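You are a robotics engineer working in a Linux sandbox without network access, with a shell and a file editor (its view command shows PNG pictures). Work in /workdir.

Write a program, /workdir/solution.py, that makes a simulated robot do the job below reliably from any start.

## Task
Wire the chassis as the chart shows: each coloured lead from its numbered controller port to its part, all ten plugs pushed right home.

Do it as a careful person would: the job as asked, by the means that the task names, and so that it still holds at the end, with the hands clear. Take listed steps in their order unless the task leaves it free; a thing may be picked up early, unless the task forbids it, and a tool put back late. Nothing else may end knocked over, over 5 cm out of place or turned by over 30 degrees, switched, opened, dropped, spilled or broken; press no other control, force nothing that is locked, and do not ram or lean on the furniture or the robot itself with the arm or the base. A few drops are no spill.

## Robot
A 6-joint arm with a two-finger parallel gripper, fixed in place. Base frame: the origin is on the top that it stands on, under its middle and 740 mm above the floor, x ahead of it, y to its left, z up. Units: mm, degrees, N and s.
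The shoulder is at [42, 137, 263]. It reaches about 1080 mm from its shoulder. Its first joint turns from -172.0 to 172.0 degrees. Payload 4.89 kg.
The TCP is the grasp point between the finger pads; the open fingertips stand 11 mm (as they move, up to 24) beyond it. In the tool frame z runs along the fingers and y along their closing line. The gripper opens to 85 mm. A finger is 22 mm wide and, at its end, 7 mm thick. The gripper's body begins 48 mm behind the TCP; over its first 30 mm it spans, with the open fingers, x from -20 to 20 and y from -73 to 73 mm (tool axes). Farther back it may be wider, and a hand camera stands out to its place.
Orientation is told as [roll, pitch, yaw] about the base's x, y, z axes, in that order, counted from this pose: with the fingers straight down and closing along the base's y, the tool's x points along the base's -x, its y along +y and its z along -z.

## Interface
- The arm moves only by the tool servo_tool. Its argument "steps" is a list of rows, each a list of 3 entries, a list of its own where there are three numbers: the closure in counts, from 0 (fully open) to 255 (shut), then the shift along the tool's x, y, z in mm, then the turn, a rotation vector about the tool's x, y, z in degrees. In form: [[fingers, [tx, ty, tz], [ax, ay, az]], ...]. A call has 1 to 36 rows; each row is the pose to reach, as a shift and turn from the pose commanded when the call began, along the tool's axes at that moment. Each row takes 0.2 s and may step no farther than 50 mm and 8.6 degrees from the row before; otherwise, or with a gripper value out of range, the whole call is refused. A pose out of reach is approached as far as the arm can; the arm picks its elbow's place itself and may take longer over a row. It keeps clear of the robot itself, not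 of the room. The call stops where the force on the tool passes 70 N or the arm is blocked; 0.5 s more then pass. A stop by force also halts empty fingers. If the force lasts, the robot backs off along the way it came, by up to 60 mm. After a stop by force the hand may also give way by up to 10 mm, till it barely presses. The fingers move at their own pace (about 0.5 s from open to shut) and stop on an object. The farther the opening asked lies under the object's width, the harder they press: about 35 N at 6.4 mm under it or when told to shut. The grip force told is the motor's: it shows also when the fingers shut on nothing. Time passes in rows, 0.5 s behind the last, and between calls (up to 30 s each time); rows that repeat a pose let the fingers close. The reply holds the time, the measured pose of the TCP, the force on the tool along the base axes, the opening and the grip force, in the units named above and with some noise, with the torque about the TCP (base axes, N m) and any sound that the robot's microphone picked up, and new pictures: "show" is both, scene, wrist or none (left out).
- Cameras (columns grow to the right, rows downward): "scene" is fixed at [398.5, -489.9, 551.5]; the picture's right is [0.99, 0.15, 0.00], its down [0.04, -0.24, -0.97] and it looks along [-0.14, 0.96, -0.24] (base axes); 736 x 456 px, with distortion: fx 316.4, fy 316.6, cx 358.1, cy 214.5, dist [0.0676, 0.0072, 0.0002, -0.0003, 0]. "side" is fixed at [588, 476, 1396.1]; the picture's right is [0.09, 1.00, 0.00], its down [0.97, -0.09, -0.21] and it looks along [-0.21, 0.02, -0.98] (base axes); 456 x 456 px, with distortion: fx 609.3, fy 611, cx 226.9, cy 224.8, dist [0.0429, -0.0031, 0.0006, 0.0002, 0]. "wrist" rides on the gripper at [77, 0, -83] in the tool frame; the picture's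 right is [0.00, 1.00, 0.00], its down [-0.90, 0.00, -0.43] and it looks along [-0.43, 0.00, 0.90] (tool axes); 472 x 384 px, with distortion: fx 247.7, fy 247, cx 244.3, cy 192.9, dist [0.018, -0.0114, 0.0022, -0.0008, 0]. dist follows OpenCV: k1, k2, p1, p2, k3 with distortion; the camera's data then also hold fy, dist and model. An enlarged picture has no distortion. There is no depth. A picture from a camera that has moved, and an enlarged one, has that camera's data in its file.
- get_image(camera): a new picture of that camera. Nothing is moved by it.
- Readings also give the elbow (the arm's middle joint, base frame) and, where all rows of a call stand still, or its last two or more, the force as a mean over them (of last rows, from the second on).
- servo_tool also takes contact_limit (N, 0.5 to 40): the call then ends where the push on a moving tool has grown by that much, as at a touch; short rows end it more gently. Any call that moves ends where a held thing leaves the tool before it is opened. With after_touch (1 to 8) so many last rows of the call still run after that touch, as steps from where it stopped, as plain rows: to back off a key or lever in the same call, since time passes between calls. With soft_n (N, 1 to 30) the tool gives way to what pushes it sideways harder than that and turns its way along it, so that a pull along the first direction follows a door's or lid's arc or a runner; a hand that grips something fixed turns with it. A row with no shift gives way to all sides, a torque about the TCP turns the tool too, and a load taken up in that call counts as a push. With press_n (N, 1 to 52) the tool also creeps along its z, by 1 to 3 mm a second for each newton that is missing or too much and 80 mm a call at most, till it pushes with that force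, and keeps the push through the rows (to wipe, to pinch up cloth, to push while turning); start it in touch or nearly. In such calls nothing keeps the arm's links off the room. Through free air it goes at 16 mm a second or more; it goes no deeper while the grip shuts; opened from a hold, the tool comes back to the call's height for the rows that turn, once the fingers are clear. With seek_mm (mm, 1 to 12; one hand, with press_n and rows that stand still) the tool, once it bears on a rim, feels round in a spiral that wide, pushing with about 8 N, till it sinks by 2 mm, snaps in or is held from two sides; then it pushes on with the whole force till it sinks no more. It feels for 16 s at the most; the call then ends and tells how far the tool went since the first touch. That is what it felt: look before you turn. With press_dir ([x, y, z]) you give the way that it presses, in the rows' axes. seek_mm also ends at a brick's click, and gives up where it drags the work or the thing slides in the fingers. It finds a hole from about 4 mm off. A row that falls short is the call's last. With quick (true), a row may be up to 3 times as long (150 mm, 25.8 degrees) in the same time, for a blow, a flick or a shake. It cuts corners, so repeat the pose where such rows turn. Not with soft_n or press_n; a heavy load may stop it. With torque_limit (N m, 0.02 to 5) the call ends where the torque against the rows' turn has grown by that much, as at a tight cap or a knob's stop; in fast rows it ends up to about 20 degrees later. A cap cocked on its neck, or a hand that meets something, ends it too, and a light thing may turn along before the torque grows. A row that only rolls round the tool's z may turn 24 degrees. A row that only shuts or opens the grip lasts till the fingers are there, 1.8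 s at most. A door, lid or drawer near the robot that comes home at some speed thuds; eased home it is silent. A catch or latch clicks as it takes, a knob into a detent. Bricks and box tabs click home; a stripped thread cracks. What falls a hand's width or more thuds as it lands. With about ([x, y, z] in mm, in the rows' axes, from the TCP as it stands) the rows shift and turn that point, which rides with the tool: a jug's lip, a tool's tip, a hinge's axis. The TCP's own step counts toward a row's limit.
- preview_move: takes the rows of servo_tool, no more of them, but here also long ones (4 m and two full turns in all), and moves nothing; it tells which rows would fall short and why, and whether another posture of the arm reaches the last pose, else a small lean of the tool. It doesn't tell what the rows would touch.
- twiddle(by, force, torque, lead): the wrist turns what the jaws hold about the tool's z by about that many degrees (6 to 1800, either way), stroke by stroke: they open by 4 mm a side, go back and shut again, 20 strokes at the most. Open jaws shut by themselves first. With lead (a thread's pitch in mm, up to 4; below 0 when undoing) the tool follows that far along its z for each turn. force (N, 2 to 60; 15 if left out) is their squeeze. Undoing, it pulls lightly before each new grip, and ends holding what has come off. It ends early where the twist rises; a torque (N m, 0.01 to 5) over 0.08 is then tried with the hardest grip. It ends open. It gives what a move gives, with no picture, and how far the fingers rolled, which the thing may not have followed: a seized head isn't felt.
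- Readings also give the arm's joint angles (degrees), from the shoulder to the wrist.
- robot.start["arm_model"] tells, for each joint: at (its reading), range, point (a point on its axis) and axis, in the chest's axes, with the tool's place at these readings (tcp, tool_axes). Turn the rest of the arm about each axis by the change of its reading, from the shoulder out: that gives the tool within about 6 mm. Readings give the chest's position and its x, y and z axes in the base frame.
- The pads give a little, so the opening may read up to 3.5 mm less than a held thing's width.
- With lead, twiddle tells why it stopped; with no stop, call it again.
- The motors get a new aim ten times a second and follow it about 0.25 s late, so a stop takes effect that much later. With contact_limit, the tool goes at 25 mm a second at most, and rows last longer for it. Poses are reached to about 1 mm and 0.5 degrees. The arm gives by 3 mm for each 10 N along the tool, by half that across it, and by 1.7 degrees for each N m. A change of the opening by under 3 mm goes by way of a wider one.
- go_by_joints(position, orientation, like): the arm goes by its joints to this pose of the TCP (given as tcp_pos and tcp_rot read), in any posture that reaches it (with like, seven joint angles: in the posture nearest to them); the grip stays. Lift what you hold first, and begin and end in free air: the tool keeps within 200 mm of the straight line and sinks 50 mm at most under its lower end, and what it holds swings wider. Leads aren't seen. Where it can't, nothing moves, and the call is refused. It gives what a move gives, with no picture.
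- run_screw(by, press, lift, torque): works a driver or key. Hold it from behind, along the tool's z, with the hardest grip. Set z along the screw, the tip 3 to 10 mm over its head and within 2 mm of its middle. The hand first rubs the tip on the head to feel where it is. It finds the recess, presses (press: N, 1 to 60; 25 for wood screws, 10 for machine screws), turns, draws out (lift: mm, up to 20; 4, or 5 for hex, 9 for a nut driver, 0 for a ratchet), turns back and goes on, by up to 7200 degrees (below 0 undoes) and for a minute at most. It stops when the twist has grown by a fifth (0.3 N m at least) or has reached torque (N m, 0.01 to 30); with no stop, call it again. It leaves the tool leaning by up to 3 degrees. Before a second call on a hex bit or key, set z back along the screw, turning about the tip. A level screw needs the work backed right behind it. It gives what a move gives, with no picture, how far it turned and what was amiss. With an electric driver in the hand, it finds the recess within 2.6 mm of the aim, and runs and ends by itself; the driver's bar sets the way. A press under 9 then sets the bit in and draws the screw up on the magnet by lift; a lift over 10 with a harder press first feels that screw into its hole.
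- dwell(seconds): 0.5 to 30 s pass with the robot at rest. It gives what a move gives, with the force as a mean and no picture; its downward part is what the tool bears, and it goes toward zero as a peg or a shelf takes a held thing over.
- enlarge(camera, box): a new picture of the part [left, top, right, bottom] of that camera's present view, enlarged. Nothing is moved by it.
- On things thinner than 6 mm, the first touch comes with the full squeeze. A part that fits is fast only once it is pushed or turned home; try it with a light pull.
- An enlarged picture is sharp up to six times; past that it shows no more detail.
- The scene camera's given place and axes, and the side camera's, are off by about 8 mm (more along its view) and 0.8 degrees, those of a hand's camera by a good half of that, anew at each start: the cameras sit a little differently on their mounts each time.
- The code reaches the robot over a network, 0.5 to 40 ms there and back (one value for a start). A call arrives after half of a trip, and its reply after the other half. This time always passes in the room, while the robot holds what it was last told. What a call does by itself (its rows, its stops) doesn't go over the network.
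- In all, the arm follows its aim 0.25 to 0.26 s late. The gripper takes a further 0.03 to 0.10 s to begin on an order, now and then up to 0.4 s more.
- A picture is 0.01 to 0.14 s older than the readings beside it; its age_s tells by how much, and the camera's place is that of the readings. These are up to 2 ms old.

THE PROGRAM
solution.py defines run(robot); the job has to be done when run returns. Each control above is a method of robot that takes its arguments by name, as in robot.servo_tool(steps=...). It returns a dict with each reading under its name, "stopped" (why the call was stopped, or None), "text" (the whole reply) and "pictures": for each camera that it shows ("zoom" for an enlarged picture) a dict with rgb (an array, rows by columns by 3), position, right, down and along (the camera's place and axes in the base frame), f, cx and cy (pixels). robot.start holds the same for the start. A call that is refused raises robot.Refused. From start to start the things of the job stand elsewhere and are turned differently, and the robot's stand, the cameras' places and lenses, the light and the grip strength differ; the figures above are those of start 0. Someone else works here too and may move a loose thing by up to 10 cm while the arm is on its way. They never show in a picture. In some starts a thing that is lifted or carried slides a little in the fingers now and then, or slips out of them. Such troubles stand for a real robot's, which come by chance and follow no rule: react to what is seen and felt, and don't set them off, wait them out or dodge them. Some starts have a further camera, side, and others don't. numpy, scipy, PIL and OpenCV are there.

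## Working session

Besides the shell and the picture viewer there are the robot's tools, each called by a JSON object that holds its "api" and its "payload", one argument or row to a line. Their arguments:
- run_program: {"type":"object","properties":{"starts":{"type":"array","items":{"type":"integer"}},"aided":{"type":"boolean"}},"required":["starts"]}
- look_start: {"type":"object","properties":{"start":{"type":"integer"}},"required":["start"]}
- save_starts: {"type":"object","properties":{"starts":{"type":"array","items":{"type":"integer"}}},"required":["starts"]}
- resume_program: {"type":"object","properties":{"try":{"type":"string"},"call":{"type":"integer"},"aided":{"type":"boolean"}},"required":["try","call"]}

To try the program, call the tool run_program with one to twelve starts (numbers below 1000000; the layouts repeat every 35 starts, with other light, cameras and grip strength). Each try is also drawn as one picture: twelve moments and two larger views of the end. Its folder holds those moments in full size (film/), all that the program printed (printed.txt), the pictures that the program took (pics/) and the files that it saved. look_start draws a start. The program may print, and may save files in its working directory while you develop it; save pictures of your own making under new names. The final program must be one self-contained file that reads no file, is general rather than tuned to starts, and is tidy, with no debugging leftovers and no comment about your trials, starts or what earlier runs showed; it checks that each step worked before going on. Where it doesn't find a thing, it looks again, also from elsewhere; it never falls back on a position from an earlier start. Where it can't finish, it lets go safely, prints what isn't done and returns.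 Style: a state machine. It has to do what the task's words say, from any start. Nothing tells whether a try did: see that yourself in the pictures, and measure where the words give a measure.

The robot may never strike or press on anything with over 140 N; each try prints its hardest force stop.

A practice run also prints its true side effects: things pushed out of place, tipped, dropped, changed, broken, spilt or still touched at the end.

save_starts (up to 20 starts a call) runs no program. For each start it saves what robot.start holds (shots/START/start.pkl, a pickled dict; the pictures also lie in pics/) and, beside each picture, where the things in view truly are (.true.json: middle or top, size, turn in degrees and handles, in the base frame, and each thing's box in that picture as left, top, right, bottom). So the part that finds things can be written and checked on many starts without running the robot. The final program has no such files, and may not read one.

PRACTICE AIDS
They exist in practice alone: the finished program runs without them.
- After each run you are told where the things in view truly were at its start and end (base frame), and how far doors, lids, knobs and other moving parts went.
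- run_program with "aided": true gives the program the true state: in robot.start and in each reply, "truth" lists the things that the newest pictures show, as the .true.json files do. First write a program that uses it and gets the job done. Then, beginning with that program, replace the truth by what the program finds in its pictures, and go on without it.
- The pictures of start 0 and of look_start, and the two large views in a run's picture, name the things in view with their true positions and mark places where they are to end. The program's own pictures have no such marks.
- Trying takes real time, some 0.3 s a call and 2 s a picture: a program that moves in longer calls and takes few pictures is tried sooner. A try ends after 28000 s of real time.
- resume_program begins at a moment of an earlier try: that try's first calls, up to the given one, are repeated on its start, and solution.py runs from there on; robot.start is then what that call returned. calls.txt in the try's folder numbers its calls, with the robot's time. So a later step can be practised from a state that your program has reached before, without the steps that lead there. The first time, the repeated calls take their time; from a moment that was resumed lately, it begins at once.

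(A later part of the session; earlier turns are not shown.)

{"api": "run_program", "payload": {
  "starts": [105,106,109,110,111,113,119,121,124,126,127,128],
  "aided": true
}}

```text
start 105: the program ran to its end; ended at 662 s after 346 calls; force stops 0; side effects: none; picture: runs/025_start105/film.png
truly, at the start (base frame, mm): yellow lead middle [418.0, 686.0, 3.0]; yellow plug middle [330.0, 658.0, 7.0], turned 85.0 degrees; yellow plug middle [336.0, 728.0, 7.0], turned 85.0 degrees; black lead middle [446.0, 373.0, 3.0]; black plug middle [330.0, 375.0, 7.0], turned 61.0 degrees; black plug middle [384.0, 471.0, 7.0], turned 61.0 degrees; red lead middle [387.0, 528.0, 3.0]; red plug middle [279.0, 459.0, 7.0], turned 92.0 degrees; red plug middle [273.0, 619.0, 7.0], turned 92.0 degrees; white lead middle [428.0, 197.0, 3.0]; white plug middle [349.0, 144.0, 7.0], turned 102.0 degrees; white plug middle [334.0, 213.0, 7.0], turned 102.0 degrees; blue lead middle [385.0, 866.0, 3.0]; blue plug middle [300.0, 805.0, 7.0], turned 103.0 degrees; blue plug middle [282.0, 883.0, 7.0], turned 103.0 degrees; wiring chart middle [-82.0, 567.0, 133.0], turned 90.0 degrees
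truly, at the end (base frame, mm): yellow lead middle [310.0, 382.0, 35.0]; yellow plug middle [228.0, 338.0, 49.0], turned 90.0 degrees; yellow plug middle [228.0, 426.0, 49.0], turned 90.0 degrees; black lead middle [319.0, 360.0, 31.0]; black plug middle [230.0, 256.0, 49.0], turned 91.0 degrees; black plug middle [229.0, 462.0, 49.0], turned 90.0 degrees; red lead middle [315.0, 637.0, 24.0]; red plug middle [230.0, 498.0, 48.0], turned 90.0 degrees; red plug middle [229.0, 791.0, 49.0], turned 89.0 degrees; white lead middle [310.0, 587.0, 32.0]; white plug middle [228.0, 534.0, 49.0], turned 90.0 degrees; white plug middle [228.0, 641.0, 49.0], turned 90.0 degrees; blue lead middle [319.0, 640.0, 35.0]; blue plug middle [228.0, 570.0, 49.0], turned 90.0 degrees; blue plug middle [228.0, 711.0, 49.0], turned 90.0 degrees
0 setbacks; ['     !! All ten plugs are home.'] 1066 s

start 106: the program ran to its end; ended at 741 s after 402 calls; force stops 0; side effects: none; picture: runs/025_start106/film.png
truly, at the start (base frame, mm): yellow lead middle [409.0, 715.0, 3.0]; yellow plug middle [339.0, 664.0, 7.0], turned 111.0 degrees; yellow plug middle [314.0, 730.0, 7.0], turned 111.0 degrees; black lead middle [458.0, 310.0, 5.0]; black plug middle [346.0, 300.0, 7.0], turned 65.0 degrees; black plug middle [385.0, 402.0, 7.0], turned 68.0 degrees; red lead middle [378.0, 482.0, 3.0]; red plug middle [242.0, 433.0, 7.0], turned 72.0 degrees; red plug middle [293.0, 585.0, 7.0], turned 72.0 degrees; white lead middle [435.0, 219.0, 4.0]; white plug middle [345.0, 182.0, 7.0], turned 90.0 degrees; white plug middle [351.0, 245.0, 8.0], turned 99.0 degrees; blue lead middle [477.0, 795.0, 3.0]; blue plug middle [383.0, 751.0, 7.0], turned 93.0 degrees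; blue plug middle [379.0, 831.0, 7.0], turned 93.0 degrees; wiring chart middle [-15.0, 499.0, 133.0], turned 91.0 degrees
truly, at the end (base frame, mm): yellow lead middle [307.0, 372.0, 29.0]; yellow plug middle [228.0, 338.0, 48.0], turned 90.0 degrees; yellow plug middle [228.0, 426.0, 49.0], turned 90.0 degrees; black lead middle [292.0, 398.0, 39.0]; black plug middle [230.0, 257.0, 48.0], turned 95.0 degrees; black plug middle [230.0, 462.0, 48.0], turned 91.0 degrees; red lead middle [316.0, 649.0, 21.0]; red plug middle [230.0, 498.0, 48.0], turned 91.0 degrees; red plug middle [229.0, 791.0, 49.0], turned 90.0 degrees; white lead middle [285.0, 555.0, 38.0]; white plug middle [228.0, 534.0, 48.0], turned 91.0 degrees; white plug middle [227.0, 641.0, 48.0], turned -91.0 degrees; blue lead middle [319.0, 640.0, 35.0]; blue plug middle [228.0, 570.0, 49.0], turned 90.0 degrees; blue plug middle [228.0, 711.0, 49.0], turned 90.0 degrees
2 setbacks; ['     !! All ten plugs are home.'] 1246 s

start 109: the program ran to its end; ended at 649 s after 348 calls; force stops 0; side effects: none; picture: runs/025_start109/film.png
truly, at the start (base frame, mm): yellow lead middle [406.0, 688.0, 3.0]; yellow plug middle [319.0, 657.0, 7.0], turned 88.0 degrees; yellow plug middle [322.0, 727.0, 7.0], turned 88.0 degrees; black lead middle [407.0, 284.0, 4.0]; black plug middle [293.0, 266.0, 7.0], turned 70.0 degrees; black plug middle [329.0, 370.0, 7.0], turned 71.0 degrees; red lead middle [382.0, 404.0, 3.0]; red plug middle [254.0, 349.0, 7.0], turned 78.0 degrees; red plug middle [287.0, 506.0, 7.0], turned 78.0 degrees; white lead middle [362.0, 165.0, 3.0]; white plug middle [283.0, 111.0, 7.0], turned 103.0 degrees; white plug middle [268.0, 180.0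, 7.0], turned 103.0 degrees; blue lead middle [351.0, 754.0, 8.0]; blue plug middle [252.0, 726.0, 7.0], turned 84.0 degrees; blue plug middle [261.0, 806.0, 7.0], turned 84.0 degrees; wiring chart middle [-40.0, 487.0, 133.0], turned 92.0 degrees
truly, at the end (base frame, mm): yellow lead middle [310.0, 382.0, 35.0]; yellow plug middle [228.0, 338.0, 49.0], turned 90.0 degrees; yellow plug middle [228.0, 426.0, 49.0], turned 90.0 degrees; black lead middle [310.0, 383.0, 39.0]; black plug middle [229.0, 256.0, 48.0], turned 91.0 degrees; black plug middle [230.0, 463.0, 48.0], turned 92.0 degrees; red lead middle [303.0, 618.0, 39.0]; red plug middle [230.0, 498.0, 49.0], turned 89.0 degrees; red plug middle [230.0, 790.0, 49.0], turned 87.0 degrees; white lead middle [313.0, 588.0, 41.0]; white plug middle [228.0, 534.0, 49.0], turned 90.0 degrees; white plug middle [227.0, 641.0, 48.0], turned 90.0 degrees; blue lead middle [315.0, 641.0, 28.0]; blue plug middle [228.0, 570.0, 48.0], turned 91.0 degrees; blue plug middle [228.0, 711.0, 49.0], turned 90.0 degrees
0 setbacks; ['     !! All ten plugs are home.'] 1126 s

start 110: the program ran to its end; ended at 655 s after 336 calls; force stops 0; side effects: none; picture: runs/025_start110/film.png
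truly, at the start (base frame, mm): yellow lead middle [393.0, 644.0, 3.0]; yellow plug middle [300.0, 644.0, 7.0], turned 68.0 degrees; yellow plug middle [327.0, 709.0, 7.0], turned 68.0 degrees; black lead middle [392.0, 338.0, 4.0]; black plug middle [287.0, 291.0, 7.0], turned 87.0 degrees; black plug middle [293.0, 401.0, 7.0], turned 85.0 degrees; red lead middle [391.0, 403.0, 3.0]; red plug middle [267.0, 341.0, 7.0], turned 81.0 degrees; red plug middle [290.0, 499.0, 7.0], turned 82.0 degrees; white lead middle [433.0, 199.0, 3.0]; white plug middle [340.0, 183.0, 7.0], turned 78.0 degrees; white plug middle [354.0, 251.0, 7.0], turned 78.0 degrees; blue lead middle [386.0, 855.0, 3.0]; blue plug middle [314.0, 780.0, 7.0], turned 114.0 degrees; blue plug middle [282.0, 853.0, 7.0], turned 114.0 degrees; wiring chart middle [-17.0, 456.0, 133.0], turned 93.0 degrees
truly, at the end (base frame, mm): yellow lead middle [310.0, 382.0, 34.0]; yellow plug middle [228.0, 338.0, 49.0], turned 91.0 degrees; yellow plug middle [228.0, 426.0, 49.0], turned 90.0 degrees; black lead middle [309.0, 383.0, 37.0]; black plug middle [230.0, 256.0, 48.0], turned 91.0 degrees; black plug middle [229.0, 462.0, 48.0], turned 92.0 degrees; red lead middle [299.0, 617.0, 36.0]; red plug middle [229.0, 498.0, 49.0], turned 90.0 degrees; red plug middle [229.0, 790.0, 49.0], turned 87.0 degrees; white lead middle [312.0, 587.0, 37.0]; white plug middle [228.0, 534.0, 49.0], turned 89.0 degrees; white plug middle [228.0, 641.0, 49.0], turned 90.0 degrees; blue lead middle [315.0, 640.0, 24.0]; blue plug middle [228.0, 570.0, 48.0], turned 91.0 degrees; blue plug middle [228.0, 711.0, 49.0], turned 89.0 degrees
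0 setbacks; ['     !! All ten plugs are home.'] 1092 s

start 111: the program ran to its end; ended at 653 s after 351 calls; force stops 0; side effects: none; picture: runs/025_start111/film.png
truly, at the start (base frame, mm): yellow lead middle [362.0, 699.0, 3.0]; yellow plug middle [277.0, 663.0, 7.0], turned 90.0 degrees; yellow plug middle [276.0, 733.0, 7.0], turned 90.0 degrees; black lead middle [371.0, 281.0, 3.0]; black plug middle [254.0, 251.0, 7.0], turned 72.0 degrees; black plug middle [289.0, 355.0, 7.0], turned 72.0 degrees; red lead middle [382.0, 485.0, 3.0]; red plug middle [260.0, 418.0, 7.0], turned 84.0 degrees; red plug middle [278.0, 577.0, 7.0], turned 84.0 degrees; white lead middle [454.0, 208.0, 3.0]; white plug middle [377.0, 152.0, 7.0], turned 104.0 degrees; white plug middle [360.0, 220.0, 7.0], turned 104.0 degrees; blue lead middle [447.0, 816.0, 3.0]; blue plug middle [360.0, 759.0, 7.0], turned 101.0 degrees; blue plug middle [345.0, 838.0, 7.0], turned 101.0 degrees; wiring chart middle [-61.0, 509.0, 133.0], turned 84.0 degrees
truly, at the end (base frame, mm): yellow lead middle [310.0, 382.0, 34.0]; yellow plug middle [228.0, 338.0, 49.0], turned 90.0 degrees; yellow plug middle [228.0, 426.0, 49.0], turned 90.0 degrees; black lead middle [318.0, 364.0, 28.0]; black plug middle [230.0, 256.0, 49.0], turned 90.0 degrees; black plug middle [229.0, 462.0, 49.0], turned 90.0 degrees; red lead middle [318.0, 644.0, 27.0]; red plug middle [230.0, 498.0, 49.0], turned 90.0 degrees; red plug middle [229.0, 791.0, 49.0], turned 90.0 degrees; white lead middle [311.0, 587.0, 32.0]; white plug middle [228.0, 534.0, 49.0], turned 89.0 degrees; white plug middle [228.0, 641.0, 49.0], turned 90.0 degrees; blue lead middle [319.0, 640.0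, 35.0]; blue plug middle [228.0, 570.0, 48.0], turned 90.0 degrees; blue plug middle [228.0, 711.0, 49.0], turned 90.0 degrees
0 setbacks; ['     !! All ten plugs are home.'] 1045 s

start 113: the program ran to its end; ended at 682 s after 383 calls; force stops 0; side effects: none; picture: runs/025_start113/film.png
truly, at the start (base frame, mm): yellow lead middle [380.0, 709.0, 3.0]; yellow plug middle [302.0, 661.0, 7.0], turned 100.0 degrees; yellow plug middle [290.0, 730.0, 7.0], turned 100.0 degrees; black lead middle [365.0, 342.0, 3.0]; black plug middle [268.0, 278.0, 7.0], turned 95.0 degrees; black plug middle [258.0, 387.0, 7.0], turned 95.0 degrees; red lead middle [402.0, 577.0, 3.0]; red plug middle [328.0, 460.0, 7.0], turned 113.0 degrees; red plug middle [266.0, 607.0, 7.0], turned 113.0 degrees; white lead middle [475.0, 204.0, 3.0]; white plug middle [387.0, 169.0, 7.0], turned 90.0 degrees; white plug middle [387.0, 239.0, 7.0], turned 90.0 degrees; blue lead middle [423.0, 850.0, 3.0]; blue plug middle [346.0, 779.0, 7.0], turned 110.0 degrees; blue plug middle [319.0, 855.0, 7.0], turned 110.0 degrees
truly, at the end (base frame, mm): yellow lead middle [310.0, 383.0, 34.0]; yellow plug middle [228.0, 338.0, 49.0], turned 90.0 degrees; yellow plug middle [228.0, 426.0, 49.0], turned 91.0 degrees; black lead middle [318.0, 359.0, 28.0]; black plug middle [229.0, 256.0, 48.0], turned 90.0 degrees; black plug middle [230.0, 462.0, 49.0], turned 90.0 degrees; red lead middle [318.0, 645.0, 27.0]; red plug middle [230.0, 498.0, 49.0], turned 91.0 degrees; red plug middle [229.0, 791.0, 49.0], turned 90.0 degrees; white lead middle [311.0, 587.0, 32.0]; white plug middle [227.0, 534.0, 48.0], turned 90.0 degrees; white plug middle [228.0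, 641.0, 49.0], turned 90.0 degrees; blue lead middle [319.0, 641.0, 35.0]; blue plug middle [228.0, 570.0, 49.0], turned 91.0 degrees; blue plug middle [228.0, 711.0, 49.0], turned 90.0 degrees
0 setbacks; ['     !! All ten plugs are home.'] 1127 s

start 119: the program ran to its end; ended at 637 s after 344 calls; force stops 0; side effects: none; picture: runs/025_start119/film.png
truly, at the start (base frame, mm): yellow lead middle [452.0, 610.0, 3.0]; yellow plug middle [368.0, 571.0, 7.0], turned 93.0 degrees; yellow plug middle [365.0, 641.0, 7.0], turned 93.0 degrees; black lead middle [352.0, 329.0, 3.0]; black plug middle [244.0, 287.0, 7.0], turned 83.0 degrees; black plug middle [257.0, 396.0, 7.0], turned 83.0 degrees; red lead middle [389.0, 429.0, 4.0]; red plug middle [268.0, 350.0, 7.0], turned 90.0 degrees; red plug middle [284.0, 514.0, 7.0], turned 92.0 degrees; white lead middle [373.0, 144.0, 3.0]; white plug middle [281.0, 125.0, 7.0], turned 80.0 degrees; white plug middle [293.0, 194.0, 7.0], turned 80.0 degrees; blue lead middle [402.0, 686.0, 3.0]; blue plug middle [293.0, 684.0, 7.0], turned 60.0 degrees; blue plug middle [333.0, 753.0, 7.0], turned 60.0 degrees; wiring chart middle [-50.0, 514.0, 133.0], turned 90.0 degrees
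truly, at the end (base frame, mm): yellow lead middle [311.0, 383.0, 36.0]; yellow plug middle [228.0, 338.0, 49.0], turned 91.0 degrees; yellow plug middle [228.0, 426.0, 49.0], turned 90.0 degrees; black lead middle [319.0, 359.0, 31.0]; black plug middle [230.0, 256.0, 49.0], turned 90.0 degrees; black plug middle [229.0, 462.0, 49.0], turned 90.0 degrees; red lead middle [321.0, 643.0, 32.0]; red plug middle [230.0, 498.0, 48.0], turned 90.0 degrees; red plug middle [230.0, 790.0, 49.0], turned 88.0 degrees; white lead middle [313.0, 587.0, 40.0]; white plug middle [228.0, 534.0, 49.0], turned 90.0 degrees; white plug middle [228.0, 641.0, 49.0], turned 89.0 degrees; blue lead middle [316.0, 652.0, 30.0]; blue plug middle [228.0, 570.0, 48.0], turned 91.0 degrees; blue plug middle [228.0, 711.0, 49.0], turned 89.0 degrees
0 setbacks; ['     !! All ten plugs are home.'] 1063 s

start 121: the program ran to its end; ended at 641 s after 346 calls; force stops 0; side effects: none; picture: runs/025_start121/film.png
truly, at the start (base frame, mm): yellow lead middle [380.0, 724.0, 3.0]; yellow plug middle [315.0, 659.0, 7.0], turned 113.0 degrees; yellow plug middle [288.0, 724.0, 7.0], turned 113.0 degrees; black lead middle [475.0, 470.0, 3.0]; black plug middle [383.0, 400.0, 7.0], turned 99.0 degrees; black plug middle [366.0, 509.0, 7.0], turned 99.0 degrees; red lead middle [421.0, 494.0, 4.0]; red plug middle [309.0, 416.0, 7.0], turned 90.0 degrees; red plug middle [306.0, 576.0, 7.0], turned 88.0 degrees; white lead middle [378.0, 205.0, 3.0]; white plug middle [316.0, 135.0, 7.0], turned 117.0 degrees; white plug middle [284.0, 197.0, 7.0], turned 117.0 degrees; blue lead middle [357.0, 907.0, 3.0]; blue plug middle [288.0, 830.0, 7.0], turned 116.0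 degrees; blue plug middle [253.0, 902.0, 7.0], turned 116.0 degrees
truly, at the end (base frame, mm): yellow lead middle [310.0, 382.0, 33.0]; yellow plug middle [227.0, 338.0, 48.0], turned 90.0 degrees; yellow plug middle [228.0, 426.0, 49.0], turned 90.0 degrees; black lead middle [319.0, 359.0, 30.0]; black plug middle [229.0, 256.0, 48.0], turned 90.0 degrees; black plug middle [230.0, 462.0, 49.0], turned 90.0 degrees; red lead middle [318.0, 644.0, 27.0]; red plug middle [230.0, 498.0, 49.0], turned 90.0 degrees; red plug middle [229.0, 791.0, 49.0], turned 90.0 degrees; white lead middle [312.0, 588.0, 37.0]; white plug middle [228.0, 534.0, 49.0], turned 90.0 degrees; white plug middle [227.0, 641.0, 48.0], turned 90.0 degrees; blue lead middle [319.0, 641.0, 38.0]; blue plug middle [228.0, 570.0, 49.0], turned 90.0 degrees; blue plug middle [228.0, 711.0, 49.0], turned 90.0 degrees
0 setbacks; ['     !! All ten plugs are home.'] 1073 s

start 124: the program ran to its end; ended at 735 s after 392 calls; force stops 0; side effects: none; picture: runs/025_start124/film.png
truly, at the start (base frame, mm): yellow lead middle [386.0, 686.0, 3.0]; yellow plug middle [305.0, 641.0, 7.0], turned 97.0 degrees; yellow plug middle [297.0, 711.0, 7.0], turned 97.0 degrees; black lead middle [357.0, 335.0, 3.0]; black plug middle [253.0, 282.0, 7.0], turned 88.0 degrees; black plug middle [256.0, 392.0, 7.0], turned 88.0 degrees; red lead middle [381.0, 469.0, 4.0]; red plug middle [312.0, 349.0, 7.0], turned 115.0 degrees; red plug middle [245.0, 494.0, 7.0], turned 115.0 degrees; white lead middle [449.0, 205.0, 3.0]; white plug middle [363.0, 165.0, 7.0], turned 93.0 degrees; white plug middle [359.0, 235.0, 7.0], turned 93.0 degrees; blue lead middle [394.0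, 867.0, 3.0]; blue plug middle [307.0, 810.0, 7.0], turned 101.0 degrees; blue plug middle [292.0, 888.0, 7.0], turned 101.0 degrees; wiring chart middle [-54.0, 600.0, 133.0], turned 85.0 degrees
truly, at the end (base frame, mm): yellow lead middle [310.0, 382.0, 34.0]; yellow plug middle [228.0, 338.0, 48.0], turned 91.0 degrees; yellow plug middle [228.0, 425.0, 49.0], turned 88.0 degrees; black lead middle [319.0, 359.0, 31.0]; black plug middle [230.0, 256.0, 48.0], turned 91.0 degrees; black plug middle [230.0, 462.0, 49.0], turned 90.0 degrees; red lead middle [320.0, 644.0, 31.0]; red plug middle [230.0, 498.0, 48.0], turned 90.0 degrees; red plug middle [229.0, 791.0, 49.0], turned 90.0 degrees; white lead middle [312.0, 587.0, 35.0]; white plug middle [228.0, 534.0, 49.0], turned 90.0 degrees; white plug middle [228.0, 641.0, 49.0], turned 90.0 degrees; blue lead middle [317.0, 641.0, 28.0]; blue plug middle [228.0, 570.0, 48.0], turned 91.0 degrees; blue plug middle [228.0, 711.0, 49.0], turned 89.0 degrees
0 setbacks; ['     !! All ten plugs are home.'] 1151 s

start 126: the program ran to its end; ended at 684 s after 339 calls; force stops 0; side effects: none; picture: runs/025_start126/film.png
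truly, at the start (base frame, mm): yellow lead middle [404.0, 714.0, 3.0]; yellow plug middle [331.0, 658.0, 7.0], turned 105.0 degrees; yellow plug middle [313.0, 726.0, 7.0], turned 105.0 degrees; black lead middle [438.0, 424.0, 3.0]; black plug middle [328.0, 387.0, 7.0], turned 80.0 degrees; black plug middle [347.0, 496.0, 7.0], turned 80.0 degrees; red lead middle [359.0, 548.0, 3.0]; red plug middle [247.0, 466.0, 7.0], turned 91.0 degrees; red plug middle [244.0, 626.0, 7.0], turned 91.0 degrees; white lead middle [400.0, 172.0, 3.0]; white plug middle [306.0, 164.0, 7.0], turned 73.0 degrees; white plug middle [326.0, 231.0, 7.0], turned 73.0 degrees; blue lead middle [374.0, 874.0, 3.0]; blue plug middle [284.0, 821.0, 7.0], turned 98.0 degrees; blue plug middle [273.0, 900.0, 7.0], turned 98.0 degrees
truly, at the end (base frame, mm): yellow lead middle [309.0, 383.0, 34.0]; yellow plug middle [227.0, 338.0, 49.0], turned 90.0 degrees; yellow plug middle [227.0, 426.0, 48.0], turned 90.0 degrees; black lead middle [318.0, 360.0, 31.0]; black plug middle [229.0, 256.0, 48.0], turned 91.0 degrees; black plug middle [229.0, 462.0, 49.0], turned 89.0 degrees; red lead middle [315.0, 643.0, 22.0]; red plug middle [229.0, 498.0, 48.0], turned 90.0 degrees; red plug middle [228.0, 791.0, 49.0], turned 89.0 degrees; white lead middle [310.0, 587.0, 31.0]; white plug middle [227.0, 534.0, 49.0], turned 90.0 degrees; white plug middle [226.0, 641.0, 48.0], turned 90.0 degrees; blue lead middle [318.0, 640.0, 35.0]; blue plug middle [227.0, 570.0, 49.0], turned 91.0 degrees; blue plug middle [227.0, 711.0, 49.0], turned 89.0 degrees
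0 setbacks; ['     !! All ten plugs are home.'] 1147 s

start 127: the program ran to its end; ended at 688 s after 360 calls; force stops 0; side effects: none; picture: runs/025_start127/film.png
truly, at the start (base frame, mm): yellow lead middle [416.0, 670.0, 3.0]; yellow plug middle [325.0, 659.0, 7.0], turned 75.0 degrees; yellow plug middle [343.0, 726.0, 7.0], turned 75.0 degrees; black lead middle [373.0, 441.0, 3.0]; black plug middle [269.0, 389.0, 7.0], turned 88.0 degrees; black plug middle [273.0, 499.0, 7.0], turned 88.0 degrees; red lead middle [402.0, 508.0, 4.0]; red plug middle [292.0, 423.0, 7.0], turned 92.0 degrees; red plug middle [285.0, 583.0, 7.0], turned 93.0 degrees; white lead middle [450.0, 189.0, 3.0]; white plug middle [358.0, 167.0, 7.0], turned 82.0 degrees; white plug middle [368.0, 236.0, 7.0], turned 82.0 degrees; blue lead middle [394.0, 805.0, 3.0]; blue plug middle [290.0, 814.0, 7.0], turned 63.0 degrees; blue plug middle [327.0, 885.0, 7.0], turned 63.0 degrees
truly, at the end (base frame, mm): yellow lead middle [309.0, 382.0, 35.0]; yellow plug middle [227.0, 338.0, 49.0], turned 90.0 degrees; yellow plug middle [227.0, 426.0, 49.0], turned 90.0 degrees; black lead middle [319.0, 360.0, 32.0]; black plug middle [229.0, 256.0, 49.0], turned 91.0 degrees; black plug middle [229.0, 462.0, 48.0], turned 90.0 degrees; red lead middle [316.0, 645.0, 27.0]; red plug middle [229.0, 498.0, 48.0], turned 90.0 degrees; red plug middle [228.0, 791.0, 49.0], turned 90.0 degrees; white lead middle [309.0, 587.0, 32.0]; white plug middle [226.0, 534.0, 48.0], turned 89.0 degrees; white plug middle [226.0, 641.0, 49.0], turned 90.0 degrees; blue lead middle [318.0, 641.0, 34.0]; blue plug middle [227.0, 570.0, 48.0], turned 90.0 degrees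; blue plug middle [226.0, 711.0, 49.0], turned 90.0 degrees
1 setbacks; ['     !! All ten plugs are home.'] 1131 s

start 128: the program ran to its end; ended at 651 s after 344 calls; force stops 0; side effects: none; picture: runs/025_start128/film.png
truly, at the start (base frame, mm): yellow lead middle [409.0, 700.0, 3.0]; yellow plug middle [324.0, 665.0, 7.0], turned 90.0 degrees; yellow plug middle [323.0, 735.0, 7.0], turned 90.0 degrees; black lead middle [412.0, 417.0, 4.0]; black plug middle [312.0, 359.0, 7.0], turned 90.0 degrees; black plug middle [308.0, 470.0, 7.0], turned 92.0 degrees; red lead middle [378.0, 529.0, 3.0]; red plug middle [281.0, 431.0, 7.0], turned 98.0 degrees; red plug middle [252.0, 589.0, 7.0], turned 100.0 degrees; white lead middle [399.0, 179.0, 3.0]; white plug middle [319.0, 128.0, 7.0], turned 101.0 degrees; white plug middle [306.0, 197.0, 7.0], turned 101.0 degrees; blue lead middle [389.0, 804.0, 3.0]; blue plug middle [289.0, 775.0, 7.0], turned 83.0 degrees; blue plug middle [298.0, 855.0, 7.0], turned 83.0 degrees
truly, at the end (base frame, mm): yellow lead middle [310.0, 383.0, 35.0]; yellow plug middle [228.0, 338.0, 49.0], turned 91.0 degrees; yellow plug middle [228.0, 426.0, 49.0], turned 90.0 degrees; black lead middle [319.0, 359.0, 31.0]; black plug middle [230.0, 256.0, 49.0], turned 91.0 degrees; black plug middle [230.0, 462.0, 49.0], turned 90.0 degrees; red lead middle [315.0, 640.0, 22.0]; red plug middle [230.0, 498.0, 48.0], turned 90.0 degrees; red plug middle [229.0, 791.0, 49.0], turned 90.0 degrees; white lead middle [312.0, 587.0, 37.0]; white plug middle [228.0, 534.0, 49.0], turned 89.0 degrees; white plug middle [227.0, 641.0, 48.0], turned 90.0 degrees; blue lead middle [320.0, 639.0,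 37.0]; blue plug middle [228.0, 570.0, 49.0], turned 91.0 degrees; blue plug middle [228.0, 710.0, 49.0], turned 88.0 degrees
0 setbacks; ['     !! All ten plugs are home.'] 1064 s
```

```bash
cd /workdir; grep -l LEANT runs/025_*/trace.txt; tools/t 025_start106 025_start127 025_start124 025_start113 | cut -c1-260; grep -h "slipped\|slid" runs/02[345]*/trace.txt | head; grep -l "slipped" runs/*/trace.txt
```

```text
025_start106: FAN 3 2 SWITCH 1 POWER 
  t383 #210 SENSOR white [323 242 7] y72 p-4 r0| flip=1 (15, 1.8, -12, 0) esc=12 take w=17.1 !! it slipped out of the fingers carry [226 7: the held thing left the tool [330 258 94]]
  4 
  t498 #265 SENSOR white [305 276 14] y82 p-22 r-35| flip=1 (8, 4.8, 0, -14) esc=12 !! the fingers shut to 0.0 mm take w=19.9
  SENSOR 5 DISPLAY 
  t714 ->check check finish !! All ten plugs are home.
025_start127: 2 3 FAN SWITCH 1 POWER SENSOR 4 5 
  t578 #300 DISPLAY blue [351 783 6] y-79 p0 r0| esc=12 take w=17.3 IN(no snap) !! it is not right home reseat take w=17.0 IN
  t661 ->check check finish !! All ten plugs are home.
025_start124: FAN 3 2 SWITCH 
  t266 #145 1 yellow [417 528 13 ] y-97 p-11 r-51| take w=22.1 tip_over
  1 5 DISPLAY 
  t480 #261 POWER red [245 495 7] y31 p1 r-0| ('by cable',) free=0 esc=75 take w=2.7
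  POWER SENSOR 4 
  t707 ->check check finish !! All ten plugs are home.
025_start113: FAN 3 2 SWITCH 1 POWER SENSOR 4 5 DISPLAY 
  t655 ->check check finish !! All ten plugs are home.
     !! white plug for SENSOR: it slipped out of the fingers
runs/012_start1/trace.txt
runs/014_start1/trace.txt
runs/015_start1/trace.txt
runs/015_start17/trace.txt
runs/025_start106/trace.txt
```

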